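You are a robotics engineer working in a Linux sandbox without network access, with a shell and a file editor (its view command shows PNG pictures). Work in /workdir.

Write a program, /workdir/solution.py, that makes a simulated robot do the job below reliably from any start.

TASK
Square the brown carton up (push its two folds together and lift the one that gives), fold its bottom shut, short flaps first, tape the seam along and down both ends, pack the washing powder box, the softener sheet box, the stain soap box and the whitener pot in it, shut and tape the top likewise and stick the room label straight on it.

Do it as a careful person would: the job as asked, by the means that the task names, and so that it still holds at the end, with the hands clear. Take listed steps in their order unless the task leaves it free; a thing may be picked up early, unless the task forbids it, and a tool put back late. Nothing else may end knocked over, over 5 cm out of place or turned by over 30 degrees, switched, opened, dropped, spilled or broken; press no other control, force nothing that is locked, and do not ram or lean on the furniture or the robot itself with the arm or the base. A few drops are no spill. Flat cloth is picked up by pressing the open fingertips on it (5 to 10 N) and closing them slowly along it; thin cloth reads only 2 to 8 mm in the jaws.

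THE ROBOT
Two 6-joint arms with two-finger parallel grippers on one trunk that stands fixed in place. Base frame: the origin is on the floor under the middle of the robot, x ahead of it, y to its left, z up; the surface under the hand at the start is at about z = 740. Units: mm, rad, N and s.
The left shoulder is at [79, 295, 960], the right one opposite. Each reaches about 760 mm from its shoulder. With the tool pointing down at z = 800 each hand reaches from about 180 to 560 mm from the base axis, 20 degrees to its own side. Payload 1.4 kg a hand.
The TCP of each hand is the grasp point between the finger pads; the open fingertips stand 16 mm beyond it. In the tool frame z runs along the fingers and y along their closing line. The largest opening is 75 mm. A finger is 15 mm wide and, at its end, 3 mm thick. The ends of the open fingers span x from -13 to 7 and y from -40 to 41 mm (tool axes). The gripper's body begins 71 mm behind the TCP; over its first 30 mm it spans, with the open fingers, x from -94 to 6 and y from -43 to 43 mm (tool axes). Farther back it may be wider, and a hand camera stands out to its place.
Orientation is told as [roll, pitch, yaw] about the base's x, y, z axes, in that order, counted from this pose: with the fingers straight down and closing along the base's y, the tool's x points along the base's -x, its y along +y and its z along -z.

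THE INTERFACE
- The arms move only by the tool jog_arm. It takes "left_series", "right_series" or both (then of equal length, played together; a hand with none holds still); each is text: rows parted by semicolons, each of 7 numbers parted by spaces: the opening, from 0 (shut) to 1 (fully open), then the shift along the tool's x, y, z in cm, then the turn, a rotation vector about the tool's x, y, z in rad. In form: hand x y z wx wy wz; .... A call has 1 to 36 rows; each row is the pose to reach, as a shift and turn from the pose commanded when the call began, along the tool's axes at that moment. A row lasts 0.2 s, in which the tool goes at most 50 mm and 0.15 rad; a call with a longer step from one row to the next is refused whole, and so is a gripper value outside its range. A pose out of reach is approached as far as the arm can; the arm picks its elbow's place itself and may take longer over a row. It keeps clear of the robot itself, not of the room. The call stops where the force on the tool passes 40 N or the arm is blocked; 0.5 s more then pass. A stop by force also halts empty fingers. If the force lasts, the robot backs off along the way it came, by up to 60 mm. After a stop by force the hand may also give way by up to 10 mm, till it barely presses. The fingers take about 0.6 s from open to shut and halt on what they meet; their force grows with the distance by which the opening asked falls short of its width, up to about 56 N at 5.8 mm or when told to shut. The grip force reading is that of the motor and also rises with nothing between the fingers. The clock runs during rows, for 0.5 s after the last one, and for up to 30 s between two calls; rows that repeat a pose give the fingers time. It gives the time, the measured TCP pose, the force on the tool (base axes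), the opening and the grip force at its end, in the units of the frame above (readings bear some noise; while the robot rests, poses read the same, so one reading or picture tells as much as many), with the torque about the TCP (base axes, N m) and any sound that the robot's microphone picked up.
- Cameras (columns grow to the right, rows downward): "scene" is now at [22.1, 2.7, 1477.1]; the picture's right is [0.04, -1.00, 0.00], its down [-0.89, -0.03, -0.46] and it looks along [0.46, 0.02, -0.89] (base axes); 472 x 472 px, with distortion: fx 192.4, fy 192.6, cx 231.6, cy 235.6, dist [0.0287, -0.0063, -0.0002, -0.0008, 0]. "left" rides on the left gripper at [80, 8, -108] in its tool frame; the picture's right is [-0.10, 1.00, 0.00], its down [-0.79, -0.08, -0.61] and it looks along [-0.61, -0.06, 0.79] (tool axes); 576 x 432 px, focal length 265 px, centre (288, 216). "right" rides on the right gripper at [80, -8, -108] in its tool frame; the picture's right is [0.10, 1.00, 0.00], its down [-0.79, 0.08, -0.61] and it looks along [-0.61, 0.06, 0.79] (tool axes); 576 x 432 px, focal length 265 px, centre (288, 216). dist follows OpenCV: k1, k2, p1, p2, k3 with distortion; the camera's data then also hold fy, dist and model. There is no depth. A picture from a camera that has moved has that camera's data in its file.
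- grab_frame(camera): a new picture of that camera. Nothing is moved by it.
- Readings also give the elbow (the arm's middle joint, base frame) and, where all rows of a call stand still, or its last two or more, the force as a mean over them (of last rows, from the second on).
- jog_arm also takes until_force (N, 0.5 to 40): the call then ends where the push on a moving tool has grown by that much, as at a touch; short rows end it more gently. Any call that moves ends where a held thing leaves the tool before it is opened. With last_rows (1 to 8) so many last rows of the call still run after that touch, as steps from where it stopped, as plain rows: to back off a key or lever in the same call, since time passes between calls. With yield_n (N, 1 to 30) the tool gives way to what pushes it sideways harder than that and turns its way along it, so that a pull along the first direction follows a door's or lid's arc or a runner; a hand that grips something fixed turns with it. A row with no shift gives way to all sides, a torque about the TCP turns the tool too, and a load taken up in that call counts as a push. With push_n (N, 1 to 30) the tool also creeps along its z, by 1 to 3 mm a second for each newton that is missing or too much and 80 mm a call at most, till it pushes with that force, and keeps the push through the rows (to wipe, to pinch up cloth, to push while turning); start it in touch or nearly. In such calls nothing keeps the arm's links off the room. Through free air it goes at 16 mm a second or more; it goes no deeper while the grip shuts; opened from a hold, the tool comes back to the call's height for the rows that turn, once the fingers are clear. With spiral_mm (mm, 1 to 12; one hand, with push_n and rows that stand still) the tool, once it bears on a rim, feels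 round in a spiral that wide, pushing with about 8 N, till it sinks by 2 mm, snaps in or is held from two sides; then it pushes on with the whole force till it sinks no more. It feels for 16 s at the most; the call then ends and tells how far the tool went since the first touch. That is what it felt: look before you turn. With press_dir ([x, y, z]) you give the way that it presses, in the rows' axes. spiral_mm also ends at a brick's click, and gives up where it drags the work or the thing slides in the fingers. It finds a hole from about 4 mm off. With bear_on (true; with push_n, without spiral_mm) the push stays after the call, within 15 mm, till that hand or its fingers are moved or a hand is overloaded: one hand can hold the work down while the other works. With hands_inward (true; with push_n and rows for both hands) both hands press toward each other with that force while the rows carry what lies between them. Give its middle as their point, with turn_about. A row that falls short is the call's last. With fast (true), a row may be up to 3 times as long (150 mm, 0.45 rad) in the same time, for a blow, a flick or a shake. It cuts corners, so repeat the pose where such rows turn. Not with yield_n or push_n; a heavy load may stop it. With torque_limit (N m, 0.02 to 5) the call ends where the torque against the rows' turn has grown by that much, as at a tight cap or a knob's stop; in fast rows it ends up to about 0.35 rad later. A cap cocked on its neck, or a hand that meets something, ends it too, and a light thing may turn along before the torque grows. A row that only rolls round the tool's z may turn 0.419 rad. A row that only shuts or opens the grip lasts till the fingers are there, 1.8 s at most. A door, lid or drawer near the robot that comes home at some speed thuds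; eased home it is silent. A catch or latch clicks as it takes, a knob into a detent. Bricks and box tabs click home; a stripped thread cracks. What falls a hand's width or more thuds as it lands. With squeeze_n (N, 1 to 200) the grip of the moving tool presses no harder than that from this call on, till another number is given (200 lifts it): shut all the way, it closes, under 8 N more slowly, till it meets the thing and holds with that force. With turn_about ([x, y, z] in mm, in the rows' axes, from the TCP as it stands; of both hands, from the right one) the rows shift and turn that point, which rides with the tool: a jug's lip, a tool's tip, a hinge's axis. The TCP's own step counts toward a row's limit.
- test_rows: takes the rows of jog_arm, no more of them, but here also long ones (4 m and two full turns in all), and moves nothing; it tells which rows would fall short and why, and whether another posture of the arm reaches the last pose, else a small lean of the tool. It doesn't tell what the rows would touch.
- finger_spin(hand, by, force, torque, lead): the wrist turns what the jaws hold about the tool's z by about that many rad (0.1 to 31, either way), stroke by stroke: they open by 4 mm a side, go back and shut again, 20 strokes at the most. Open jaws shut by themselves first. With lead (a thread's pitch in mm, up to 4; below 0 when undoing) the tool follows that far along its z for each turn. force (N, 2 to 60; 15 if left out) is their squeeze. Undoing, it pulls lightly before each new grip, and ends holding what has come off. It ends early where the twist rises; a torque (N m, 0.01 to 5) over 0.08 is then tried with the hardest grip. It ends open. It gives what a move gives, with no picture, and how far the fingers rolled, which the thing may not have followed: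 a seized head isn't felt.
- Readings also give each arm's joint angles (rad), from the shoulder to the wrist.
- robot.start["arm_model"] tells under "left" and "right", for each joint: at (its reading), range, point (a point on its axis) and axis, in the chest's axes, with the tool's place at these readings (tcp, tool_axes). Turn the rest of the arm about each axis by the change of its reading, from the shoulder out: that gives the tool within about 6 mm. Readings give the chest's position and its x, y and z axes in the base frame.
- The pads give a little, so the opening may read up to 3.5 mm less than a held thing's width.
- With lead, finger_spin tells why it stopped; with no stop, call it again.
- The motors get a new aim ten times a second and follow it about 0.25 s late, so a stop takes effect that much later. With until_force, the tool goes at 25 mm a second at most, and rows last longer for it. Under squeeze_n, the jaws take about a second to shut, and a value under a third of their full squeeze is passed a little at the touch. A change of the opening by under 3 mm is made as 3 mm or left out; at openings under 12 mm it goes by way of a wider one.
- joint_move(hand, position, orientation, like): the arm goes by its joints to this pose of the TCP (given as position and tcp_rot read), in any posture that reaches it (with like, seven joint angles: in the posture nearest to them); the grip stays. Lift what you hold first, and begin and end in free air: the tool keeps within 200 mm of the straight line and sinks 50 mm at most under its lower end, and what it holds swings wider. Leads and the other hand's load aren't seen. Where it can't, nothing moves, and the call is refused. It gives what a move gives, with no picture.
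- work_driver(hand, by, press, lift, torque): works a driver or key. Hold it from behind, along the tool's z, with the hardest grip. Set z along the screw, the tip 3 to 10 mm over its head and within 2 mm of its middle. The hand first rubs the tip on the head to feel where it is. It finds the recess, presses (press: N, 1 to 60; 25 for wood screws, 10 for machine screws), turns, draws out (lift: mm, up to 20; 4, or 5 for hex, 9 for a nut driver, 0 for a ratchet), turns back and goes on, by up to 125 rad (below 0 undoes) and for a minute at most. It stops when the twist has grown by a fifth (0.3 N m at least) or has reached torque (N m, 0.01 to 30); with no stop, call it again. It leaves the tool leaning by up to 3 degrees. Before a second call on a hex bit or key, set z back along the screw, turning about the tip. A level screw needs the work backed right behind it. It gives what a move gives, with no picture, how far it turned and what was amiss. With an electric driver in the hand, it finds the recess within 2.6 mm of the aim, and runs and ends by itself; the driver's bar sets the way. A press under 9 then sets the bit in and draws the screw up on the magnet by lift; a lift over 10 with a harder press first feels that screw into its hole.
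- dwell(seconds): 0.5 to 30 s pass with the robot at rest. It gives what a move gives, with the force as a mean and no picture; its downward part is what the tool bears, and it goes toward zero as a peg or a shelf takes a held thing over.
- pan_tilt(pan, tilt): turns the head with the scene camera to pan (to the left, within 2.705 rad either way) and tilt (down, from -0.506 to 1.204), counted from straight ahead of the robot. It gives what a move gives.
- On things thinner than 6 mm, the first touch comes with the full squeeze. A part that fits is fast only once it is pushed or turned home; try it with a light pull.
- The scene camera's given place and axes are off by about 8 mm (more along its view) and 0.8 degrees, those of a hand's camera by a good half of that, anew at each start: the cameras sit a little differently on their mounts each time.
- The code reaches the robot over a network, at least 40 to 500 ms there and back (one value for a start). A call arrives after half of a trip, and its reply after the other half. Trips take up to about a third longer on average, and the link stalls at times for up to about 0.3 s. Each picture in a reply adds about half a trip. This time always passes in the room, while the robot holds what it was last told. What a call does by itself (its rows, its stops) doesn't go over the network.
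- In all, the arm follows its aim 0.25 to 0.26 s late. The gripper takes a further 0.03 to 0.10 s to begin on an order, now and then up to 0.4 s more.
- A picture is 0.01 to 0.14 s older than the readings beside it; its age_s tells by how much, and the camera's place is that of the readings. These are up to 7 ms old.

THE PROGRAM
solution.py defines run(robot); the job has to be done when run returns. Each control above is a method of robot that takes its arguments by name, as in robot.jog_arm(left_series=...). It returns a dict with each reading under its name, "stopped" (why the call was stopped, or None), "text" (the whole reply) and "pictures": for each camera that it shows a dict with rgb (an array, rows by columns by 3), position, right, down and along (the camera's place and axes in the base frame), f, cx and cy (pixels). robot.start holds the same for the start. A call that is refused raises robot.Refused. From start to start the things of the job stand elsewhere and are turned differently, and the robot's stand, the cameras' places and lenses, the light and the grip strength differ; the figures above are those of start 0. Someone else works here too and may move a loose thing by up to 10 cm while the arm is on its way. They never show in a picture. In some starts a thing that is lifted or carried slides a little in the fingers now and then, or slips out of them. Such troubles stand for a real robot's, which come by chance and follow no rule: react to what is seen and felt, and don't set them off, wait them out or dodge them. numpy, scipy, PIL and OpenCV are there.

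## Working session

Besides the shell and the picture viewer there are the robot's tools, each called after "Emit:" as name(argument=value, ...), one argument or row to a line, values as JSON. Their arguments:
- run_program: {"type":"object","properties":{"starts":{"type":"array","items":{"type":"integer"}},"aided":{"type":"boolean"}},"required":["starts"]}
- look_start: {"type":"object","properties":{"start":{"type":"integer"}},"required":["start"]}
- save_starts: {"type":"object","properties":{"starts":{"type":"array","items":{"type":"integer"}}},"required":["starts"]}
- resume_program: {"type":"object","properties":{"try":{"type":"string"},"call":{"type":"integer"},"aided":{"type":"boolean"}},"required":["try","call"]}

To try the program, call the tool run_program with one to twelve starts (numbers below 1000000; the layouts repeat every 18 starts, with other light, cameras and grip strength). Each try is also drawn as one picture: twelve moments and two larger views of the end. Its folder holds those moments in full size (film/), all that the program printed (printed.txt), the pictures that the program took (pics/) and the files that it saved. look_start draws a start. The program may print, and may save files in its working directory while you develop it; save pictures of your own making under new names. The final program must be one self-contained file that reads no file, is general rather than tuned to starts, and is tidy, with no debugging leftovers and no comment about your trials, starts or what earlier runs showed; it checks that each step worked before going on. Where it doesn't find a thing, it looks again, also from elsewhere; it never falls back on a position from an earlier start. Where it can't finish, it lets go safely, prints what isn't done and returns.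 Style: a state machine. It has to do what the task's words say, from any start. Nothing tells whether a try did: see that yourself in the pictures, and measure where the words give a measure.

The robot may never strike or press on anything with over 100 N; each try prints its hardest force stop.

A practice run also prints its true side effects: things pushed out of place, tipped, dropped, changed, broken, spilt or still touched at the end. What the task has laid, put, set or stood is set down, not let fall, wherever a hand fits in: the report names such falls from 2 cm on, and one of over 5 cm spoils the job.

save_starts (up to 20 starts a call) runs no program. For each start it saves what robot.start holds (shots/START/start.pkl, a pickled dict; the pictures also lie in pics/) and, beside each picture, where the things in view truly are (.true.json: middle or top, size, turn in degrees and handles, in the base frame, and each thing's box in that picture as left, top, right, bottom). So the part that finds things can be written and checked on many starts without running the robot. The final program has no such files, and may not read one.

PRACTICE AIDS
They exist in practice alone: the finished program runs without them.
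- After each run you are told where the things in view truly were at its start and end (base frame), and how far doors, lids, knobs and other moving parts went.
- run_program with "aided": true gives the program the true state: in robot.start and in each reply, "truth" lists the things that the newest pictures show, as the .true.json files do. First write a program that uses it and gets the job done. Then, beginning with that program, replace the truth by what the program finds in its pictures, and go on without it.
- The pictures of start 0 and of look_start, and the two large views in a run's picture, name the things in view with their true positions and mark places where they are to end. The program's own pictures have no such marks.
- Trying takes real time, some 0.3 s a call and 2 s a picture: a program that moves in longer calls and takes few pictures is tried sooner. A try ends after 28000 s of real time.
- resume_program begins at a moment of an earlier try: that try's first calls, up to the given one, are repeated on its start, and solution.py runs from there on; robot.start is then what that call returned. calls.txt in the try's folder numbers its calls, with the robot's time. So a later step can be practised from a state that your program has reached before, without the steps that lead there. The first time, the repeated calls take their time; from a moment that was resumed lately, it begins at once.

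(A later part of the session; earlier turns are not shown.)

```bash
cd /workdir && cat src/b_see.py src/c_rig.py
```

```text
# ---------------------------------------------------------------- pictures

# Colours are log(red / green) and log(blue / green), counted from the table's grey.
BROWN, RED, ORANGE = (0.21, -0.28), (0.78, -0.06), (0.56, -0.51)
BLUE, PINK, YELLOW, GREEN = (-0.4, 0.5), (0.45, 0.25), (0.17, -1.3), (-0.75, -0.52)
CARD_FACE = 'lit card'


class View:
    """A picture with its camera; hidden marks the pixels in which the robot sees itself."""

    def __init__(self, picture):
        self.rgb = picture['rgb'].astype(np.float32)
        self.position = vec(*picture['position'])
        self.axes = np.column_stack([picture['right'], picture['down'], picture['along']])
        self.focal = vec(picture['f'], picture.get('fy', picture['f']))
        self.middle = vec(picture['cx'], picture['cy'])
        self.dist = vec(*picture.get('dist', np.zeros(5)))
        self.hidden = np.zeros(self.rgb.shape[:2], np.uint8)
        self.white = np.full(3, 150.0)
        self.shares = {}

    def posed(self, position, axes):
        view = copy.copy(self)
        view.position, view.axes = position, axes
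        return view

    def nudged(self, by):
        """With the camera shifted (mm) and turned (mrad) along its own axes."""
        return self.posed(self.position + self.axes @ by[:3], self.axes @ from_rotvec(by[3:] / 1000))

    def depth(self, points):
        return (points - self.position) @ self.axes[:, 2]

    def project(self, points):
        local = (np.atleast_2d(points) - self.position) @ self.axes
        x, y = (local[:, :2] / np.maximum(local[:, 2:], 5)).T
        if self.dist.any():
            k1, k2, p1, p2, _ = self.dist
            r2 = np.minimum(x * x + y * y, 4)
            gain = 1 + k1 * r2 + k2 * r2 * r2
            x, y = (x * gain + 2 * p1 * x * y + p2 * (r2 + 2 * x * x),
                    y * gain + p1 * (r2 + 2 * y * y) + 2 * p2 * x * y)
        return self.middle + self.focal * np.column_stack([x, y])

    def on_level(self, pixels, z):
        """Where the rays through these pixels meet the height z."""
        flat = ((np.atleast_2d(pixels) - self.middle) / self.focal).reshape(-1, 1, 2)
        flat = cv2.undistortPoints(flat, np.eye(3), self.dist).reshape(-1, 2)
        rays = np.column_stack([flat, np.ones(len(flat))]) @ self.axes.T
        return self.position + rays * (z - self.position[2]) / np.minimum(rays[:, 2:], -1e-3)

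    def paint(self, faces):
        mask = np.zeros(self.hidden.shape, np.uint8)
        for face in faces:
            cv2.fillConvexPoly(mask, np.round(self.project(face) * 8).astype(np.int32), 1, shift=3)
        return mask

    def hide(self, solids, margin):
        for points in solids:
            points = points[self.depth(points) > 15]
            if len(points) > 2:
                cv2.fillConvexPoly(self.hidden, cv2.convexHull(self.project(points).astype(np.int32)), 1)
        self.hidden = cv2.dilate(self.hidden, np.ones((2 * margin + 1,) * 2, np.uint8))

    def sample(self, image, pixels, outside=0.0):
        return map_coordinates(image, [pixels[..., 1], pixels[..., 0]], order=1, cval=outside, output=np.float32)

    def sees(self, points):
        return (self.sample(self.hidden, self.project(points), 1) < 0.01) & (self.depth(points) > 15)

    def table_colours(self):
        points = grid(range(230, 700, 10), range(-450, 450, 10), [TABLE])
        pixels = self.project(points[self.sees(points)]).astype(int)
        return self.rgb[pixels[:, 1], pixels[:, 0]]

    def chroma(self):
        logs = np.log(self.rgb / self.white.astype(np.float32) + 0.05)
        return logs[..., ::2] - logs[..., 1:2]

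    def brightness(self):
        return (self.rgb / self.white.astype(np.float32)).mean(2)

    def share(self, colour):
        """How much of a colour each pixel has, from 0 to about 1."""
        if colour not in self.shares:
            if colour == CARD_FACE:
                share = self.share(BROWN) * np.minimum(self.brightness(), 1)
            else:
                chroma, strength = self.chroma(), norm(colour)
                along = chroma @ vec(*colour) / strength
                across = np.abs(chroma @ vec(-colour[1], colour[0])) / strength
                share = np.clip(along / strength, 0, 1) * np.clip(2 - across / (0.04 + 0.25 * np.abs(along)), 0, 1)
                if colour == BROWN:
                    share *= np.clip(6.5 - 3 * along / strength, 0, 1)
            self.shares[colour] = share.astype(np.float32)
        return self.shares[colour]

    def patches(self, colour, z, least):
        """The patches of a colour that cover at least so many mm2 at height z, as points on that level."""
        mask = ((self.share(colour) > 0.6) & (self.hidden == 0)).astype(np.uint8)
        count, labels, stats, _ = cv2.connectedComponentsWithStats(mask, connectivity=4)
        found = []
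        for label in np.nonzero(stats[1:, cv2.CC_STAT_AREA] >= 12)[0] + 1:
            points = self.on_level(np.argwhere(labels == label)[:, ::-1].astype(float), z)
            middle = points.mean(0)
            area = cv2.contourArea(cv2.convexHull(points[:, :2].astype(np.float32)))
            if area >= least and 120 < middle[0] < 800 and abs(middle[1]) < 650:
                found.append((area, points))
        return [points for _, points in sorted(found, key=lambda item: -item[0])]


def table_grey(views):
    """The colour that the bare table has in these pictures of one camera."""
    colours = np.vstack([view.table_colours() for view in views])
    colours = colours[(colours.mean(1) > 80) & (colours.mean(1) < 225)]
    chroma = np.log(colours[:, ::2] + 1) - np.log(colours[:, 1:2] + 1)
    centre = vec(-0.06, 0.03)
    for radius in (0.2, 0.15, 0.08, 0.05, 0.04):
        near = np.linalg.norm(chroma - centre, axis=1) < radius
        centre = chroma[near].mean(0)
    return np.median(colours[near], axis=0)


class Edges:
    """Points on the outline of some faces, each paired with the nearest edge of a colour in the picture."""

    def __init__(self, view, faces, colour, reach):
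        corners = view.project(np.vstack(faces))
        spots, first = [], 0
        for face in faces:
            for i in range(len(face)):
                a, b = first + i, first + (i + 1) % len(face)
                count = int(np.clip(norm(corners[b] - corners[a]) / 6, 1, 20))
                spots += [(a, b, (k + 0.5) / count) for k in range(count)]
            first += len(face)
        a, b, t = np.array(spots).T
        self.a, self.b, self.t = a.astype(int), b.astype(int), t[:, None]
        pixels = self.pixels(view, faces)
        normal = (corners[self.b] - corners[self.a])[:, ::-1] * (1, -1)
        normal /= np.linalg.norm(normal, axis=1, keepdims=True) + 1e-9
        painted = view.paint(faces)
        ahead, behind = (view.sample(painted, pixels + s * normal, 1) for s in (2, -2))
        normal *= np.sign(behind - ahead)[:, None]
        keep = (np.minimum(ahead, behind) < 0.05) & (np.maximum(ahead, behind) > 0.5)
        keep &= view.sample(view.hidden, pixels, 1) < 0.01
        self.expected = int(keep.sum())

        steps = np.arange(-reach - 2, reach + 2.1, 0.5)
        lines = pixels[:, None] + steps[:, None] * normal[:, None]
        fall = -2 * gaussian_filter1d(view.sample(view.share(colour), lines), 2, axis=1, order=1)
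        fall[view.sample(view.hidden, lines + 2 * normal[:, None], 1) > 0.01] = 0
        best = 3 + (fall * np.exp(-0.5 * (steps / reach) ** 2))[:, 3:-3].argmax(1)
        before, peak, after = (fall[np.arange(len(best)), best + k] for k in (-1, 0, 1))
        keep &= (peak > 0.07) & (peak >= before) & (peak >= after) & (before * after > 0)
        offset = steps[best] + 0.25 * (before - after) / np.minimum(before - 2 * peak + after, -1e-9)
        self.a, self.b, self.t, self.normal = self.a[keep], self.b[keep], self.t[keep], normal[keep]
        self.found = (pixels + offset[:, None] * normal)[keep]

    def pixels(self, view, faces):
        corners = np.vstack(faces)
        return view.project(corners[self.a] * (1 - self.t) + corners[self.b] * self.t)

    def misses(self, view, faces):
        return ((self.pixels(view, faces) - self.found) * self.normal).sum(1)


@dataclass
class Fit:
    x: np.ndarray
    matched: int
    expected: int

    def good(self, share=0.6, least=25):
        return self.matched >= max(least, share * self.expected)


def fit_outlines(scene, guess, spread, reaches, also=None):
    """Fit parameters x so that the outlines of scene(x), a list of (view, faces, colour), lie on the edges seen.

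    spread is how far x may be from the guess, reaches are the search widths (px) of the rounds, and also(x)
    may give further misses.
    """
    guess, spread = np.asarray(guess, float), np.asarray(spread, float)
    x = guess.copy()
    for reach in reaches:
        edges = [Edges(*item, reach) for item in scene(x)]

        def misses(values):
            parts = [e.misses(view, faces) for e, (view, faces, _) in zip(edges, scene(values))]
            return np.concatenate(parts + ([also(values)] if also else []))

        now = misses(x)
        slopes = np.column_stack([(misses(x + step) - now) * 100 for step in np.diag(spread) / 100])
        step, noise = np.zeros(len(x)), max(1.2, reach / 4)
        for _ in range(6):
            weights = 1 / (1 + ((now + slopes @ step) / noise) ** 2) / noise ** 2
            step = -np.linalg.solve(slopes.T @ (weights[:, None] * slopes) + np.eye(len(x)),
                                    slopes.T @ (weights * now) + (x - guess) / spread)
        x = x + step * spread
    return Fit(x, int((np.abs(misses(x)) < 1.6).sum()), sum(e.expected for e in edges))


def best_overlap(scene, candidates):
    """The candidate whose faces cover most of their colour and least else."""
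    def gain(x):
        total = 0.0
        for view, faces, colour in scene(x):
            inside = (view.paint(faces) > view.hidden)
            total += (view.share(colour)[inside] - 0.5).sum() / view.focal[0] ** 2
        return total
    return max(candidates, key=gain)


def fingertips(views):
    """The pixels of the two open fingertips, which stay dark in all pictures of one hand's camera."""
    brightest = np.max([view.rgb.mean(2) for view in views], axis=0)
    tips = []
    for left in (175, 321):
        window = brightest[150:225, left:left + 80]
        dark = window < (np.percentile(window, 70) + np.percentile(window, 4)) / 2
        labels = cv2.connectedComponents(dark.astype(np.uint8))[1]
        rows, columns = np.nonzero(labels == np.bincount(labels[-1], dark[-1]).argmax())
        tips.append((left + columns[rows <= rows.min() + 3].mean(), 150 + rows.min()))
    return np.array(tips)


# ---------------------------------------------------------------- shapes

LONG, SHORT, HEIGHT, FLAP, CARD = 220.0, 150.0, 96.0, 75.0, 3.3
NEAR, FAR, RIGHT, LEFT = range(4)


def placed(faces, origin, R):
    return [origin + face @ R.T for face in faces]


def strip(half, y0, z0, y1, z1):
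    return np.array([(-half, y0, z0), (half, y0, z0), (half, y1, z1), (-half, y1, z1)])


FLAT_TOP = [strip(120, 182.5, 7.5, 36, 12.5), strip(123.5, 36, 12.5, -184, 12.5)]


def flat_faces(x, y, yaw):
    """The upper side of the flat carton; its short wall lies on the left."""
    return placed(FLAT_TOP, vec(x, y, TABLE), rz(yaw))


def disc(centre, radius, z):
    return np.array([centre + (radius * cos(a), radius * sin(a), z) for a in range(0, 360, 15)])


def oblong(x0, y0, x1, y1, z):
    return np.array([(x0, y0, z), (x1, y0, z), (x1, y1, z), (x0, y1, z)], float)


def prism(top, depth):
    bottom = top - depth * UP
    return [top, bottom] + [np.array([top[i - 1], top[i], bottom[i], bottom[i - 1]]) for i in range(len(top))]


# The gun's x runs from its handle towards its roller, its z across the tape.
ROLLER, HUB, GUN_LEVEL = vec(141.5, -50.5, 0), vec(35.5, 8.5, 0), TABLE + 29
GUN_FACES = {RED: [disc(HUB, 37, 23.5)] + prism(oblong(-152, -27.7, -27, -6.3, 17.5), 35),
             ORANGE: prism(disc(HUB, 54, 24), 48)}
GUN_POINTS = np.vstack([disc(centre, radius, z)[::2] for centre, radius in ((HUB, 54), (ROLLER, 12)) for z in (-29, 29)]
                       + [grid((-153, -93, -33), (-29, -5), (-17, 17))])


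def gun_scene(views, gun):
    return [(view, placed(faces, gun.p, gun.R), colour) for view in views for colour, faces in GUN_FACES.items()]


def lying_gun(x, y, yaw):
    return Aim(vec(x, y, GUN_LEVEL), rz(yaw))


@dataclass
class Carton:
    """The opened carton: x runs along its long walls, z along the tube, and the flaps count from straight."""
    centre: np.ndarray
    R: np.ndarray
    corner: float = 90.0
    upper: tuple = (0, 0, 0, 0)
    lower: tuple = (0, 0, 0, 0)

    @property
    def yaw(self):
        return heading(self.R[:, 1]) - 90

    def at(self, x, y, z):
        return self.centre + self.R @ vec(x, y, z)

    def wall(self, index):
        """The middle of a wall, its outward normal and its half length along it, in the carton's axes."""
        along = vec(sin(self.corner), cos(self.corner), 0)
        sign = 1 if index in (FAR, LEFT) else -1
        if index in (NEAR, FAR):
            return sign * along * LONG / 2, sign * EX, EY * SHORT / 2
        return sign * EY * SHORT / 2, sign * np.cross(UP, along), along * LONG / 2

    def faces(self):
        faces = []
        for index in range(4):
            middle, normal, half = self.wall(index)
            rise = UP * HEIGHT / 2
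            middle = middle + normal * CARD / 2
            faces.append(np.array([middle - half - rise, middle + half - rise, middle + half + rise,
                                   middle - half + rise]))
            for sign, angle in ((1, self.upper[index]), (-1, self.lower[index])):
                hinge = middle + sign * (rise + UP * CARD * sin(angle) * (index in (RIGHT, LEFT)))
                end = hinge + FLAP * (sign * UP * cos(angle) - normal * sin(angle))
                faces.append(np.array([hinge - half, hinge + half, end + half, end - half]))
        return placed(faces, self.centre, self.R)

    def panels(self):
        blocks = []
        for a, b, _, d in self.faces():
            R = np.column_stack([unit(b - a), unit(d - a), unit(np.cross(b - a, d - a))])
            blocks.append(Block((b + d) / 2, R, vec(norm(b - a) / 2, norm(d - a) / 2, 1)))
        return blocks

    def bulk(self):
        points = (np.vstack(self.faces()) - self.centre) @ self.R
        low, high = points.min(0), points.max(0)
        return Block(self.centre + self.R @ (low + high) / 2, self.R, (high - low) / 2)

    def flap_point(self, index, inward, up, along=0):
        """A point given from the middle of an upper flap's hinge; along counts to the left or ahead."""
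        middle, normal, half = self.wall(index)
        return self.at(*(middle - normal * (inward + CARD / 2) + UP * (HEIGHT / 2 + up) + unit(half) * along))

    def flap_push(self, index, inward, up):
        """The direction that turns an upper flap shut at that point."""
        return self.R @ unit(-self.wall(index)[1] * up - UP * inward)


# ---------------------------------------------------------------- the robot

ROW_SHIFT, ROW_TURN, ROWS_PER_CALL = 48.0, 0.145, 36
HEAD_TILT = 1.1
ARM_MARGIN = 35


class Rig:
    """Moves both arms in true coordinates and takes pictures with the true camera poses."""

    def __init__(self, robot):
        self.robot = robot
        self.left, self.right = Arm('left', 1, robot.start), Arm('right', -1, robot.start)
        self.arms = {'left': self.left, 'right': self.right}
        self.scene_error = np.zeros(6)
        self.whites = {}
        self.fixed = [PLATFORM, MAST]
        self.heard = []
        self.unsure = set()

    def call(self, control, **arguments):
        try:
            reply = getattr(self.robot, control)(**arguments)
        except self.robot.Refused as refusal:
            raise Trouble(f'{control} was refused: {refusal}')
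        if 'left_position' in reply:
            for arm in self.arms.values():
                arm.read(reply)
        self.heard += [line for line in reply['text'].split('\n') if line.startswith('heard')]
        return reply

    def wait(self, seconds):
        self.call('dwell', seconds=seconds)

    def move(self, pace=40, rows=1, hold=1, **aims):
        """Go straight from aim to aim, by at most pace mm a row and in at least so many rows for each."""
        aims = {name: way if isinstance(way, list) else [way] for name, way in aims.items()}
        last = {name: self.arms[name].aim for name in aims}
        for name in aims:
            self.arms[name].extra = np.zeros(3)
        steps = []
        for targets in zip(*aims.values()):
            targets = {name: replace(aim, gap=last[name].gap) if aim.gap is None else aim
                       for name, aim in zip(aims, targets)}
            count = max([rows] + [int(np.ceil(max(norm(aim.p - last[name].p) / pace,
                                                  norm(to_rotvec(last[name].R.T @ aim.R)) / 0.12)))
                                  for name, aim in targets.items()])
            steps += [{name: last[name].towards(aim, (k + 1) / count) for name, aim in targets.items()}
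                      for k in range(count)]
            last = targets
        self.play(steps + steps[-1:] * hold)

    def play(self, steps):
        """Send steps, each a dict of aims, as rows."""
        for step in steps:
            for name, aim in step.items():
                if joints_for(self.arms[name].side, aim.p, aim.R)[1] < -0.12:
                    raise Trouble(f'the {name} hand cannot reach {np.round(aim.p)}')
        for _ in range(8):
            steps = self.send(steps)
            if not steps:
                return
        raise Trouble('the arms keep stopping')

    def send(self, steps):
        """Play steps and give back those that are left after a harmless stop."""
        arms = [self.arms[name] for name in steps[0]]
        rows, last = [], [Aim(*arm.sent) for arm in arms]
        for index, step in enumerate(steps):
            poses = [Aim(*arm.command(step[arm.name]), step[arm.name].gap) for arm in arms]
            count = int(max(max(norm(b.p - a.p) / ROW_SHIFT, norm(to_rotvec(a.R.T @ b.R)) / ROW_TURN)
                            for a, b in zip(last, poses))) + 1
            rows += [(index, [a.towards(b, (k + 1) / count) for a, b in zip(last, poses)]) for k in range(count)]
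            last = poses
        for first in range(0, len(rows), ROWS_PER_CALL):
            part = rows[first:first + ROWS_PER_CALL]
            series = {}
            for i, arm in enumerate(arms):
                p, R = arm.sent
                series[arm.name + '_series'] = '; '.join(
                    ' '.join(f'{value:.5f}' for value in (min(1, poses[i].gap / OPEN), *((poses[i].p - p) @ R / 10),
                                                          *to_rotvec(R.T @ poses[i].R))) for _, poses in part)
            reply = self.call('jog_arm', **series)
            for arm, pose in zip(arms, part[-1][1]):
                arm.sent, arm.aim = (pose.p, pose.R), steps[part[-1][0]][arm.name]
            if 'out of reach' in reply['text']:
                self.unsure.update(arm.name for arm in arms)
            if reply['stopped']:
                for arm in arms:
                    arm.start_afresh(arm.aim.gap)
                    self.unsure.add(arm.name)
                if 'left the tool' not in reply['text']:
                    raise Trouble(f'the arm was stopped: {reply["stopped"]}')
                row = int(reply['text'].split('stopped in row ')[1].split()[0].strip(':;,'))
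                return steps[part[min(row, len(part)) - 1][0]:]
        return []

    def track(self, point=TIP, rows=2, pressing=False, **aims):
        """Go to aims, making up for the distance by which a point of each hand has lagged; gives the worst lag.

        A hand that is pressing lags along its force for a good reason.
        """
        extras = {name: self.arms[name].extra for name in aims}
        self.move(rows=rows, hold=0, **{name: aim.shifted(extras[name]) for name, aim in aims.items()})
        worst = 0
        for name, aim in aims.items():
            arm, force = self.arms[name], aim.load[:3]
            spot = point if arm.work_point is None else arm.work_point
            lag = aim.at(spot) - arm.now().at(spot)
            if pressing and force.any():
                lag -= unit(force) * (lag @ unit(force))
            arm.extra = np.clip(extras[name] + 0.6 * lag, -30, 30)
            worst = max(worst, norm(lag))
        return worst

    def follow(self, repeats=0, point=TIP, rows=2, pressing=False, **aims):
        """Track aims one after another, and the last one a few times more if the hands are not there."""
        stations = list(zip(*aims.values()))
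        for index, targets in enumerate(stations + stations[-1:] * repeats):
            if self.track(point, rows, pressing, **dict(zip(aims, targets))) < 3 and index >= len(stations) - 1:
                break

    def resync(self, arm):
        """Make sure which pose the robot takes as commanded."""
        self.call('joint_move', hand=arm.name, position=arm.told[0].tolist(), orientation=arm.told[1].tolist(),
                  like=np.insert(arm.q, 2, 0).tolist())
        self.unsure.discard(arm.name)

    def route(self, arm, stations, count):
        """Aims along straight lines in joint angles."""
        angles = np.array([joints_for(arm.side, aim.p, aim.R)[0] for aim in stations])
        way = np.r_[0, np.cumsum(np.abs(np.diff(angles, axis=0) * (2.5, 2.5, 2, 1, 1, 1)).max(1) + 1e-6)]
        count = count or max(2, int(way[-1] / 0.11) + 1)
        return [Aim(*chain(arm.side, vec(*(np.interp(s, way, column) for column in angles.T)))[2:], stations[-1].gap)
                for s in np.linspace(0, way[-1], count + 1)[1:]]

    def plan(self, goals, blocks):
        """Routes that keep clear of the blocks and of the other arm, and by how much they fall short of that."""
        blocks = self.fixed + blocks
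        starts = {name: arm.aim.slack() for name, arm in self.arms.items()}

        def rooms(step):
            poses = {**starts, **step}
            apart = ball_gap(*(self.arms[name].balls(poses[name]) for name in poses)) - ARM_MARGIN
            return [apart] + [self.arms[name].room(aim, blocks) for name, aim in step.items()]

        needed = np.minimum(25, np.minimum(rooms({name: starts[name] for name in goals}), rooms(goals)) - 4)
        best = None
        for rise, fall, aside in ((0, 0, 0), (70, 0, 0), (0, 70, 0), (70, 70, 0), (60, 60, 110), (140, 140, 0),
                                  (120, 120, 200), (0, 120, 200), (120, 0, 200)):
            stations = {}
            for name, goal in goals.items():
                out = EY * self.arms[name].side * aside
                stations[name] = [starts[name], starts[name].shifted(UP * rise + out * (rise > 0)),
                                  goal.shifted(UP * fall + out * (fall > 0)), goal]
            count = max(len(self.route(self.arms[name], way, 0)) for name, way in stations.items())
            routes = {name: self.route(self.arms[name], way, count) for name, way in stations.items()}
            spare = min((rooms(dict(zip(routes, step))) - needed).min() for step in zip(*routes.values()))
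            if best is None or spare > best[0]:
                best = spare, routes
            if spare >= 0:
                break
        return best

    def travel(self, blocks, **goals):
        """Bring hands through free air to their goals."""
        for name in self.unsure & set(goals):
            arm = self.arms[name]
            arm.start_afresh(arm.aim.gap)
            self.resync(arm)
        spare, routes = self.plan(goals, blocks)
        if spare < -12 and len(goals) > 1:
            for name in sorted(goals, key=lambda n: -self.plan({n: goals[n]}, blocks)[0]):
                self.travel(blocks, **{name: goals[name]})
        elif spare < -20:
            raise Trouble(f'no free way for the {list(goals)[0]} hand')
        else:
            self.move(pace=45, **routes)

    def snap(self, camera):
        """A picture as the robot gives it, with the robot's own parts marked."""
        view = View(self.call('grab_frame', camera=camera)['pictures'][camera])
        if camera == 'scene':
            seen = view.nudged(self.scene_error)
        else:
            arm = self.arms[camera]
            _, _, p, R = chain(arm.side, arm.q)
            view.angles = arm.q - PLAY * arm.way
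            view.mounted = (view.position - p) @ R, R.T @ view.axes
            seen = self.hand_view(arm, view, arm.offset, arm.mount)
        solids = [grid(np.linspace(-100, 150, 6), np.linspace(-425, 425, 30), (860, 890))]
        for arm in self.arms.values():
            now = arm.now()
            solids += arm.hand_parts(now)[:4 if arm.name == camera else 5]
            for link in arm.link_balls(now).reshape(3, 7, 4)[:0 if arm.name == camera else 3]:
                solids.append((link[:, None, :3] + link[:, None, 3:] * grid(*[(-0.8, 0.8)] * 3)).reshape(-1, 3))
        seen.hide(solids, 2 if camera == 'scene' else 6)
        seen.white = self.whites.get(camera, seen.white)
        return seen

    @staticmethod
    def hand_view(arm, view, offset, mount):
        _, _, p, R = chain(arm.side, view.angles + offset)
        return view.posed(p + R @ view.mounted[0], R @ view.mounted[1]).nudged(mount)

    @staticmethod
    def looking(arm, target, R, distance, angle=17):
        """The aim that shows a target to the hand's camera, clear of the fingers."""
        return put(target, R, OPEN, point=arm.camera() + distance * vec(-sin(angle), 0, cos(angle)))

    def parked(self, name):
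        side = self.arms[name].side
        return Aim(vec(230, 480 * side, 1000), tool(0, 0, 40 * side))
```

```bash
cd /workdir && cat src/d_job.py
```

```text
# ---------------------------------------------------------------- the job

FOLD = (LONG + SHORT) / 2 - 1
STANDING = TABLE + FLAP + HEIGHT / 2
CREASE_LEAN = {NEAR: 24, FAR: 14}
LID = HEIGHT / 2 + 4
GUN_WEIGHT, GRIP_STIFFNESS, TAPE_PRESS = 4.0, 35.0, 8.0
CLAMP_FORCE = 5.5
HANDLE = vec(-50, -17, 0)
DRAG_GRIP = Aim(vec(-74, -17, 3), tool(0, 8))
WORK_GRIP = Aim(HANDLE + 8 * vec(sin(15), 0, -cos(15)), frame(vec(sin(15), 0, -cos(15)), EX))
SEEN_TIPS = np.array([(4.3, -39.1, 16), (4.3, 39.1, 16)])


class Job:
    """The steps of the job. Each step checks its result and returns the step that comes next."""

    def __init__(self, robot):
        self.rig = Rig(robot)
        self.left, self.right = self.rig.left, self.rig.right
        self.flat = None
        self.carton = None
        self.busy = np.zeros((0, 2))
        self.spot = None
        self.pinched_at = 20
        self.gun_home = None
        self.gun_rest = None
        self.hold = None
        self.roller_shift, self.give = np.zeros(3), np.zeros(3)
        self.brace = None
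        self.packed = []
        self.tries = Counter()

    # ------------------------------------------------------------ getting ready

    def blocks(self):
        return [LOW_THINGS] + ([self.carton.bulk()] if self.carton else [])

    def park(self, *names):
        self.rig.travel(self.blocks(), **{name: replace(self.rig.parked(name), gap=self.rig.arms[name].aim.gap)
                                          for name in names or self.rig.arms})

    def get_ready(self):
        self.rig.call('pan_tilt', pan=0, tilt=HEAD_TILT)
        self.rig.unsure.update(self.rig.arms)
        self.park()
        view = self.rig.snap('scene')
        self.rig.whites['scene'] = view.white = table_grey([view])
        self.flat = self.find_flat(view)
        return self.calibrate

    def find_flat(self, view):
        """Where the flat carton lies: x, y and yaw."""
        def scene(x):
            return [(view, flat_faces(*x), CARD_FACE)]

        def slots(x):
            lines = grid([*range(-112, -55, 6), *range(58, 115, 6)], range(27, 44, 2), [12]) @ rz(x[2]).T
            light = view.sample(view.brightness(), view.project(lines + (x[0], x[1], TABLE))).reshape(-1, 9)
            return np.median(np.ptp(light, axis=1))

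        for points in view.patches(BROWN, TABLE + 12, 35000)[:3]:
            (x, y), (a, b), angle = cv2.minAreaRect(points[:, :2].astype(np.float32))
            around = grid(range(-45, 31, 15), range(-60, 61, 15), range(-12, 13, 6))
            around += x, y, wrap(angle + 90 * (a > b), 180)
            fit = fit_outlines(scene, best_overlap(scene, around), (20, 20, 6), (8, 5, 3, 3))
            if fit.good(0.45, 14):
                turned = np.r_[fit.x[:2], wrap(fit.x[2] + 180)]
                return turned if slots(turned) > 1.5 * slots(fit.x) else fit.x
        raise Trouble('the flat carton is not to be seen')

    def calibration_aims(self, arm, count=7):
        """Poses that show the flat carton from very different postures."""
        middle = vec(*self.flat[:2], TABLE)
        aims = [self.rig.looking(arm, middle, pointing(-arm.side * azimuth, dip, roll), distance)
                for azimuth, dip, roll, distance in grid((0, 35, 70, 100), (30, 50, 70), (-80, -40, 0, 40, 80),
                                                         (320, 400))]
        aims = [aim for aim in aims if arm.room(aim, self.rig.fixed + self.blocks()) > 30
                and PLATFORM.distance(np.linspace(aim.at(arm.camera()), middle - 70 * EX, 20)).min() > 15]
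        angles = np.array([joints_for(arm.side, aim.p, aim.R)[0] for aim in aims]) * (2, 2, 2, 1, 1, 0.6)
        apart = np.linalg.norm(angles[:, None] - angles, axis=2)
        chosen = [int(apart.sum(1).argmin())]
        while len(chosen) < count:
            chosen.append(int(apart[chosen].min(0).argmax()))
        order = min(itertools.permutations(chosen), key=lambda way: apart[way[:-1], way[1:]].sum())
        return [aims[i] for i in order]

    def calibrate(self):
        """Find the errors of the joints and the cameras from pictures of the flat carton."""
        rig, views, tips = self.rig, {}, {}
        for name, arm in rig.arms.items():
            views[name], lags = [], []
            for aim in self.calibration_aims(arm):
                rig.travel(self.blocks(), **{name: aim})
                views[name].append(rig.snap(name))
                lags.append((joints_for(arm.side, *arm.sent)[0] - arm.q) * arm.way)
            self.park(name)
            arm.friction = np.clip((np.median(lags, axis=0) * 3 + FRICTION) / 4, 0.6 * FRICTION, 1.4 * FRICTION)
            rig.whites[name], tips[name] = table_grey(views[name]), fingertips(views[name])
            for view in views[name]:
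                view.white = rig.whites[name]
        above = rig.snap('scene')
        before, self.flat = self.flat, self.find_flat(above)
        if np.abs(self.flat - before).max() > 3:
            raise Trouble('the carton was moved')

        def scene(x):
            faces = flat_faces(*x[:3])
            items = [(above.nudged(x[3:9]), faces, CARD_FACE)]
            for (name, arm), own in zip(rig.arms.items(), x[9:].reshape(2, 12)):
                items += [(rig.hand_view(arm, view, own[:6] / 1000, own[6:]), faces, CARD_FACE)
                          for view in views[name]]
            return items

        def tip_misses(x):
            misses = [views[name][0].posed(*views[name][0].mounted).nudged(own[6:]).project(SEEN_TIPS) - tips[name]
                      for name, own in zip(rig.arms, x[9:].reshape(2, 12))]
            return np.tile(np.ravel(misses), 8)

        spread = np.r_[20, 20, 5, 4, 4, 6, 8, 8, 8, ([25] * 6 + [2.5, 2.5, 4, 5, 5, 5]) * 2]
        fit = fit_outlines(scene, np.r_[self.flat, np.zeros(30)], spread, (45, 35, 25, 18, 12, 8, 5, 3, 3), tip_misses)
        if not fit.good(0.55):
            raise Trouble('the pictures of the carton do not agree')
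        self.flat, rig.scene_error = fit.x[:3], fit.x[3:9]
        for arm, own in zip(rig.arms.values(), fit.x[9:].reshape(2, 12)):
            arm.offset, arm.mount = own[:6] / 1000, own[6:]
            arm.aim = replace(arm.now(), gap=arm.aim.gap)
        self.map_table(above.nudged(rig.scene_error))
        return self.place_flat

    def map_table(self, view):
        """Note where the table is taken up by other things than the carton, and where the board leans."""
        light = cv2.GaussianBlur(np.log(view.brightness() + 0.05), (0, 0), 0.7)
        marked = np.hypot(*np.gradient(light)) > 0.045
        marked |= np.linalg.norm(cv2.GaussianBlur(view.chroma(), (0, 0), 1.2), axis=2) > 0.13
        ignored = cv2.dilate(view.paint(flat_faces(*self.flat)), np.ones((13, 13), np.uint8))
        marked &= cv2.dilate(view.hidden | ignored, np.ones((3, 3), np.uint8)) == 0
        _, labels, stats, _ = cv2.connectedComponentsWithStats(marked.astype(np.uint8))
        marked &= stats[labels, cv2.CC_STAT_AREA] > 20
        points = view.on_level(np.argwhere(marked)[:, ::-1].astype(float), TABLE)[:, :2]
        self.busy = points[(np.abs(points - (480, 0)) < (320, 550)).all(1)]
        ahead = self.busy[(self.busy[:, 0] > 480) & (np.abs(self.busy[:, 1] + 60) < 120), 0]
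        if len(ahead):
            foot = vec(np.percentile(ahead, 2), -60, TABLE)
            self.rig.fixed = [PLATFORM, MAST, Block(foot + ry(40) @ vec(40, 0, 160), ry(40), vec(40, 270, 170))]

    def free_place(self, wish, leeway, areas):
        """The place nearest to the wish around which these areas (least x and y, greatest x and y) are bare."""
        def cost(place):
            off = self.busy - place
            return norm(place - wish) + sum(np.maximum(0, np.c_[off - area[:2], area[2:] - off].min(1)).sum()
                                            for area in np.array(areas))
        return min(grid(*(np.arange(-way, way + 1, 10) for way in leeway)) + wish, key=cost)

    # ------------------------------------------------------------ squaring the carton

    def place_flat(self):
        """Slide the flat carton under two fingertips to where there is room to open it."""
        goal = self.free_place(vec(400, -60), (10, 90), [(-135, -200, 135, 200), (-45, -275, 40, 235)])
        self.spot = vec(*self.free_place(vec(400, -35), (20, 40), [(-135, -100, 135, 100)]), TABLE)
        for _ in range(10):
            x, y, yaw = self.flat
            if np.abs(goal - (x, y)).max() < 12 and abs(yaw) < 3:
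                return self.open_carton
            turn, start = float(np.clip(-yaw, -28, 28)), vec(x, y, TABLE)
            ahead = float(np.clip((400 - x) / 2, -35, 55))

            def tips(t, height, press=0):
                aims = {}
                for name, arm in self.rig.arms.items():
                    first = start + rz(-turn / 2) @ vec(ahead, arm.side * 100, 0)
                    last = vec(*goal, TABLE) + rz(turn / 2) @ vec(ahead, arm.side * 100, 0)
                    force = press * (0.5 * (t > 0) * unit(last - first) - UP)
                    R = tool(0, -10, turn * (t - 0.5) - arm.side * 10)
                    aims[name] = put(first + (last - first) * t + UP * height, R, CLOSED, force)
                return aims

            self.rig.travel(self.blocks(), **tips(0, 100))
            self.rig.move(**tips(0, 25))
            self.rig.move(rows=3, **tips(0, 11, 6))
            self.rig.move(pace=15, rows=2, hold=2, **tips(1, 11, 6))
            self.rig.move(rows=2, hold=0, **tips(1, 14))
            self.rig.move(rows=3, hold=0, **tips(1, 100))
            self.stand_back()
            self.flat = self.find_flat(self.rig.snap('scene'))
        raise Trouble('the flat carton does not slide')

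    def stand_back(self, *names):
        """Take hands out of the view from above."""
        goals = {}
        for name in names or self.rig.arms:
            arm = self.rig.arms[name]
            goals[name] = Aim(vec(370, self.spot[1] + arm.side * 290, 960), tool(0, -15, -10 * arm.side))
        self.rig.travel(self.blocks(), **goals)

    def open_carton(self):
        """Push the two folds together, lift the left one and bring it up until the tube stands on a short wall.

        The right fold rests a little above the table. It gives most easily to a fingertip's edge at its middle,
        so one right finger stands on the table and holds the other at that height.
        """
        rig, Y = self.rig, rz(self.flat[2])
        side, middle = Y[:, 1], vec(*self.flat[:2], TABLE)
        jaws, tilt = ((17, 23), (14, 23), (CLOSED, 5), (21, 23))[self.tries['opening'] % 4]
        self.tries['opening'] += 1

        def at(y, z, x=-20):
            return middle + Y @ vec(x, y, z)

        def lifter(out, height, force=(0, 0, 0)):
            return put(at(FOLD + out - height ** 2 / 440, height), Y @ tool(-30), 40, force, finger(40))

        def pusher(out, height, force=(0, 0, 0)):
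            return put(at(-FOLD - 3 - out, height + jaws * sin(tilt)), Y @ ry(-6) @ tool(tilt), jaws, force,
                       finger(jaws))

        def tips():
            return [arm.now().at(finger(arm.width)) for arm in (self.left, self.right)]

        def outs():
            return (tips()[0] - middle) @ side - FOLD, (middle - tips()[1]) @ side - FOLD - 3

        def squeeze(push, height):
            flex = 0.3 * (push - 7)
            rig.move(rows=2, left=lifter(left_out - flex, height, push * (UP * (height - 20) / 370 - side)),
                     right=pusher(right_out - flex, floor, push * (side - 0.1 * UP)))
            if sum(outs()) < left_out + right_out - 20 - 2 * flex:
                raise Trouble('a finger slipped over its fold')

        def raised(corner, push, shift=0.0, lift=0.0, lean=5.0):
            foot = at(-FOLD - 4 + shift + lift * cos(corner), lift)
            top = at(-FOLD + SHORT + shift + LONG * cos(corner), 2 + LONG * sin(corner), -20 * ramp(corner, 90, 45))
            grip = top - (2 + 14 * ramp(corner, 45, 95)) * (side * cos(corner) + UP * sin(corner))
            along, k, early = unit(foot - top), ramp(corner, 18, 90), ramp(corner, 40, 18)
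            wide, narrow = 40 + 26 * ramp(corner, 45, 80), CLOSED + (jaws - CLOSED) * early
            lean += (tilt - 5) * early
            return dict(left=put(grip + 2 * side * ramp(corner, 45, 95), Y @ ry(-25 * k) @ tool(-30), wide,
                                 push * along, finger(wide)),
                        right=put(foot + UP * narrow * sin(lean), Y @ ry(-6 - 4 * k) @ tool(lean), narrow,
                                  -push * (along @ side) * side + (2 if lift else -2) * UP, finger(narrow)))

        rig.travel(self.blocks(), left=lifter(20, 100), right=pusher(20, 100))
        rig.move(left=lifter(14, 25), right=pusher(16, 25))
        rig.move(rows=3, left=lifter(12, 0, -3 * UP), right=pusher(14, 0, -3 * UP))
        floor = tips()[1][2] - TABLE - jaws * sin(tilt)
        if max(floor, tips()[0][2] - TABLE) > 5:
            raise Trouble('a finger did not get down to the table')
        for _ in range(2):
            left_out, right_out = outs()
            slack = max(0, left_out + right_out + 6) / 2
            rig.move(rows=4, left=lifter(left_out - slack, 0, -7 * side - 2.5 * UP),
                     right=pusher(right_out - slack, 0, 7 * side - 2.5 * UP))
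        left_out, right_out = outs()
        if left_out + right_out < -30:
            raise Trouble('a finger slipped over its fold')
        for push, height in ((10, 14), (14, 26), (21, 30)):
            squeeze(push, height)
        while push < 30 and max(norm(arm.force) for arm in rig.arms.values()) < (27 if tilt > 5 else 33):
            push, height = push + 3, height + 1.5
            squeeze(push, height)
        squeeze(push - 4, 48)
        squeeze(16, 62)
        middle = middle + side * (left_out - right_out) / 2
        for corner, push in ((20, 12), (25, 8), (35, 6), (45, 4)):
            rig.move(rows=3, **raised(corner, push))
        if not 320 < norm(np.subtract(*tips())) < 359 + left_out + right_out:
            for height in (110, 70, 30, 6):
                rig.move(rows=3, left=lifter(height ** 2 / 1100, height, -4 * side))
            raise Trouble('the fold did not give')
        rig.move(rows=3, **raised(56, 3))
        rig.move(rows=3, **raised(64, 1))
        rig.move(rows=3, **raised(66, 1, -5, 26, 12))
        if tips()[1][2] < TABLE + floor + 13:
            rig.move(rows=2, **raised(66, 0, -5, 38, 12))
        shift = self.spot[1] + 135 - middle[1]
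        for station in ((72, 1, shift / 2, 26, 25), (80, 1, shift, 26, 35), (89, 1, shift, 24, 45),
                        (97, 1, shift, 22, 50)):
            rig.move(rows=3, pace=20, hold=0, **raised(*station))

        top = at(-FOLD + SHORT + shift + LONG * cos(97) - 50, 3 + LONG * sin(97), 0)
        rig.move(rows=4, left=put(top, Y @ ry(-25) @ tool(-20), 66, -7 * UP, finger(66, -1)))
        rig.move(rows=3, right=[self.right.aim.shifted(-40 * side + 15 * UP).slack(),
                                self.right.aim.shifted(-100 * side + 130 * UP).slack()])
        self.carton = Carton(at(-FOLD + SHORT / 2 + shift + LONG / 2 * cos(99), 2 + LONG / 2 * sin(99), 0),
                             Y @ ry(-90), 99)
        return self.stand_up

    def see_carton(self, views, prior, spread=(25, 25, 10, 0.01), around=((0, 0, 0, 0),), also=None):
        """The carton that fits the pictures best among those that differ from the prior in x, y, yaw and corner."""
        def shape(x):
            return replace(prior, centre=prior.centre + vec(x[0], x[1], 0), R=rz(x[2]) @ prior.R,
                           corner=prior.corner + x[3])

        def scene(x):
            return [(view, shape(x).faces(), BROWN) for view in views]

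        fit = fit_outlines(scene, best_overlap(scene, np.array(around, float)), spread, (10, 7, 5, 3, 3))
        return shape(fit.x), fit

    def flap_pinch(self, carton, gap, back=0.0, tilt=0.0):
        """The right hand's slanting hold on the upper far flap."""
        up = vec(sin(tilt), 0, cos(tilt))
        R = carton.R @ frame(EY * sin(55) - up * cos(55), -EY * cos(55) - up * sin(55))
        place = carton.flap_point(FAR, -47 * sin(0.7 * tilt), 47 * cos(0.7 * tilt), self.pinched_at)
        return put(place + carton.R @ up * back, R, gap, point=vec(0, 0, 10))

    def take_upper_flap(self, tube):
        """Pinch the flap that points at the robot from the top of the carton, which stands on an end."""
        rig, self.pinched_at = self.rig, 20
        rig.travel([LOW_THINGS] + tube.panels(), right=self.flap_pinch(tube, 60, 75, 22))
        rig.move(pace=15, right=self.flap_pinch(tube, 60, 0, 22))
        rig.move(rows=5, right=self.flap_pinch(tube, PINCH, 0, 22))
        if self.right.width < 1.6:
            raise Trouble('the right hand missed the flap')

    def swing_up(self, tube, hanging):
        """Turn the carton by a quarter turn, so that the flap in the right hand points up."""
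        way = []
        for t in np.linspace(0, 1, 13)[1:]:
            centre = tube.centre + (hanging.centre - tube.centre) * t + UP * 40 * sin(180 * t) ** 0.6
            R = rz(tube.yaw * (1 - t) + hanging.yaw * t) @ ry(90 * t - 90)
            way.append(self.flap_pinch(Carton(centre, R, tube.corner + (hanging.corner - tube.corner) * t), PINCH, 0,
                                       22 - 14 * ramp(t, 0, 0.35)))
        self.rig.move(right=way)
        self.carton = hanging

    def let_go_of_flap(self):
        hold = replace(self.right.now(), gap=30)
        self.rig.move(rows=3, right=hold)
        self.rig.move(hold=0, right=hold.shifted(-75 * hold.R[:, 2]))

    def stand_up(self):
        """Take the tube by a short bottom flap and turn it so that its bottom is up."""
        tube, _ = self.see_carton([self.rig.snap('scene')], self.carton, (8, 12, 4, 5),
                                  grid([0], range(-40, 41, 10), [0], range(-10, 16, 5)))
        self.carton = tube
        self.take_upper_flap(tube)
        top = self.left.aim.slack()
        self.rig.move(rows=3, hold=0, left=[top.shifted(by) for by in (8 * UP, vec(0, 25, 40), vec(0, 200, 40))])
        self.swing_up(tube, Carton(vec(self.spot[0] - 20, self.spot[1], STANDING + 35), LEVEL, 60))
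        return self.square_up

    def square_up(self):
        """Bend the hanging tube far past square with a finger inside, so that it springs back to square."""
        rig, tube = self.rig, self.carton
        seen, _ = self.see_carton([rig.snap('scene')], tube, (10, 20, 4, 15),
                                  grid([0], range(-60, 61, 15), [0], (-12, 0, 12, 24)))
        self.pinched_at += (tube.flap_point(FAR, 0, 0) - seen.flap_point(FAR, 0, 0))[1]

        def bent(corner):
            return replace(tube, corner=corner)

        def inside(corner, inward, up=22):
            return put(bent(corner).flap_point(LEFT, inward, up, -60), pointing(-70, 52, 60), CLOSED)

        rig.move(pace=20, right=self.flap_pinch(tube, PINCH, 0, 8))
        rig.travel(self.blocks(), left=inside(60, 55, 115))
        rig.move(rows=3, hold=0, left=inside(60, 55))
        corners = (60, 75, 90, 105, 120, 135, 145, 153)
        rig.move(pace=20, left=[inside(c, 9) for c in corners],
                 right=[self.flap_pinch(bent(c), PINCH, 0, 8) for c in corners])
        rig.wait(3)
        corners = (140, 120, 100, 88)
        rig.move(pace=25, left=[inside(c, 9 + 40 * ramp(c, 120, 88)) for c in corners],
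                 right=[self.flap_pinch(bent(c), PINCH, 0, 8) for c in corners])
        rig.move(left=[inside(88, 49, 115), inside(88, -130, 115)], hold=0)
        self.carton = Carton(self.spot + UP * (STANDING - TABLE), LEVEL)
        rig.move(pace=20, right=[self.flap_pinch(self.carton, PINCH, 0, 8).shifted(25 * UP),
                                 self.flap_pinch(self.carton, PINCH, 0, 0)])
        self.carton, fit = self.see_carton([rig.snap('scene')], self.carton, (15, 25, 5, 15),
                                           grid([0], (-15, 0, 15), [0], (-15, 0, 15)))
        return self.fold_short_flaps

    # ------------------------------------------------------------ folding flaps

    def over_flap(self, index, inward, up, gap, lean, tilt=6, force=0):
        """One finger at a point over a short flap, the other one towards the outside of the wall."""
        carton, side = self.carton, 1 if index == NEAR else -1
        R = carton.R @ ry(-lean) @ rx(-side * tilt) @ tool(0, 0, -90 * side)
        return put(carton.flap_point(index, inward, up, (42 - 0.5 * max(0, tilt - 6)) * side), R, gap,
                   force * carton.flap_push(index, inward, up), finger(gap))

    def crease(self, index):
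        """The end of the fold of a short flap: the jaws squeeze it towards its wall, so that it stays level."""
        return [self.over_flap(index, inward, up, gap, CREASE_LEAN[index], 6, force) for inward, up, gap, force in
                ((53, 0, OPEN, 4), (51, -18, OPEN, 5), (46, -35, OPEN, 5), (36, -36, 55, 3), (27, -36, 40, 1),
                 (20, -36, 28, 0))]

    @staticmethod
    def resisting(arm, way):
        """Aims that keep a hand where it is against the other hand's level push along a way."""
        place = arm.now().at(TIP)
        return [put(place, arm.aim.R, arm.aim.gap, -aim.load[:3] * (1, 1, 0)) for aim in way]

    def fold_short_flaps(self):
        """Fold the near flap while the right hand holds the far one, then the far one while the left hand holds."""
        rig, carton = self.rig, self.carton
        hold = self.right.aim.slack()
        rig.travel([LOW_THINGS] + carton.panels(), left=self.over_flap(NEAR, -35, 62, OPEN, 35))
        way = [self.over_flap(NEAR, inward, up, OPEN, lean, 6, force) for inward, up, lean, force in
               ((-8, 58, 35, 0), (8, 57, 33, 2), (20, 54, 31, 3), (32, 47, 29, 4), (43, 34, 27, 4), (50, 17, 25, 4))]
        way += self.crease(NEAR)
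        rig.follow(left=way, right=self.resisting(self.right, way), repeats=1)
        rig.wait(1)
        rig.move(rows=3, right=replace(hold, gap=30))
        rig.move(right=[self.flap_pinch(carton, 30).shifted(-75 * hold.R[:, 2]),
                        self.over_flap(FAR, -30, 92, 14, 15, 48), self.over_flap(FAR, -28, 58, 14, 15, 35)])
        way = [self.over_flap(FAR, *station) for station in
               ((-12, 58, 14, 15, 35, 0), (5, 57, 14, 15, 33, 2), (20, 54, 14, 15, 30, 3), (32, 47, 14, 15, 25, 4),
                (43, 34, 14, 15, 18, 4), (50, 17, 45, 15, 11, 4))]
        way += self.crease(FAR)
        rig.follow(right=way, left=self.resisting(self.left, way), repeats=1)
        rig.wait(3)
        ends = dict(left=NEAR, right=FAR)
        rig.move(rows=4, **{name: self.over_flap(index, 46, -35, OPEN, CREASE_LEAN[index])
                            for name, index in ends.items()})
        rig.move(pace=25, hold=0, **{name: [self.over_flap(index, 53, 25, OPEN, CREASE_LEAN[index]),
                                            self.over_flap(index, 70, 95, OPEN, CREASE_LEAN[index] + 3, 42)]
                                     for name, index in ends.items()})
        self.carton = replace(carton, upper=(88, 88, 0, 0))
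        self.stand_back()
        self.carton, fit = self.see_carton([rig.snap('scene')], self.carton, (20, 20, 10, 8))
        return self.fold_long_flaps

    def fold_long_flaps(self):
        """Push both long flaps shut with a fingertip each."""
        rig, carton = self.rig, self.carton

        def tips(*stations):
            return {name: [put(carton.flap_point(index, inward, up),
                               pointing(carton.yaw / 2 - 75 * rig.arms[name].side, 18 + 12 * ramp(inward, 0, 50)),
                               CLOSED, force * carton.flap_push(index, inward, up)) for inward, up, force in stations]
                    for name, index in (('left', LEFT), ('right', RIGHT))}

        rig.travel(self.blocks(), **{name: way[0] for name, way in tips((-35, 62, 0)).items()})
        rig.follow(**tips((-12, 58, 0), (0, 58, 1), (12, 56, 2), (24, 51, 4), (36, 41, 5), (45, 30, 5), (51, 16, 5),
                          (53, 4, 5)), repeats=1)
        rig.wait(3)
        rig.move(hold=0, **tips((40, 42, 0), (-20, 90, 0)))
        self.carton = replace(carton, upper=(90, 90, 52, 52))
        self.stand_back()
        self.carton, fit = self.see_carton([rig.snap('scene')], self.carton, (20, 20, 10, 4))
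        return self.take_gun
```

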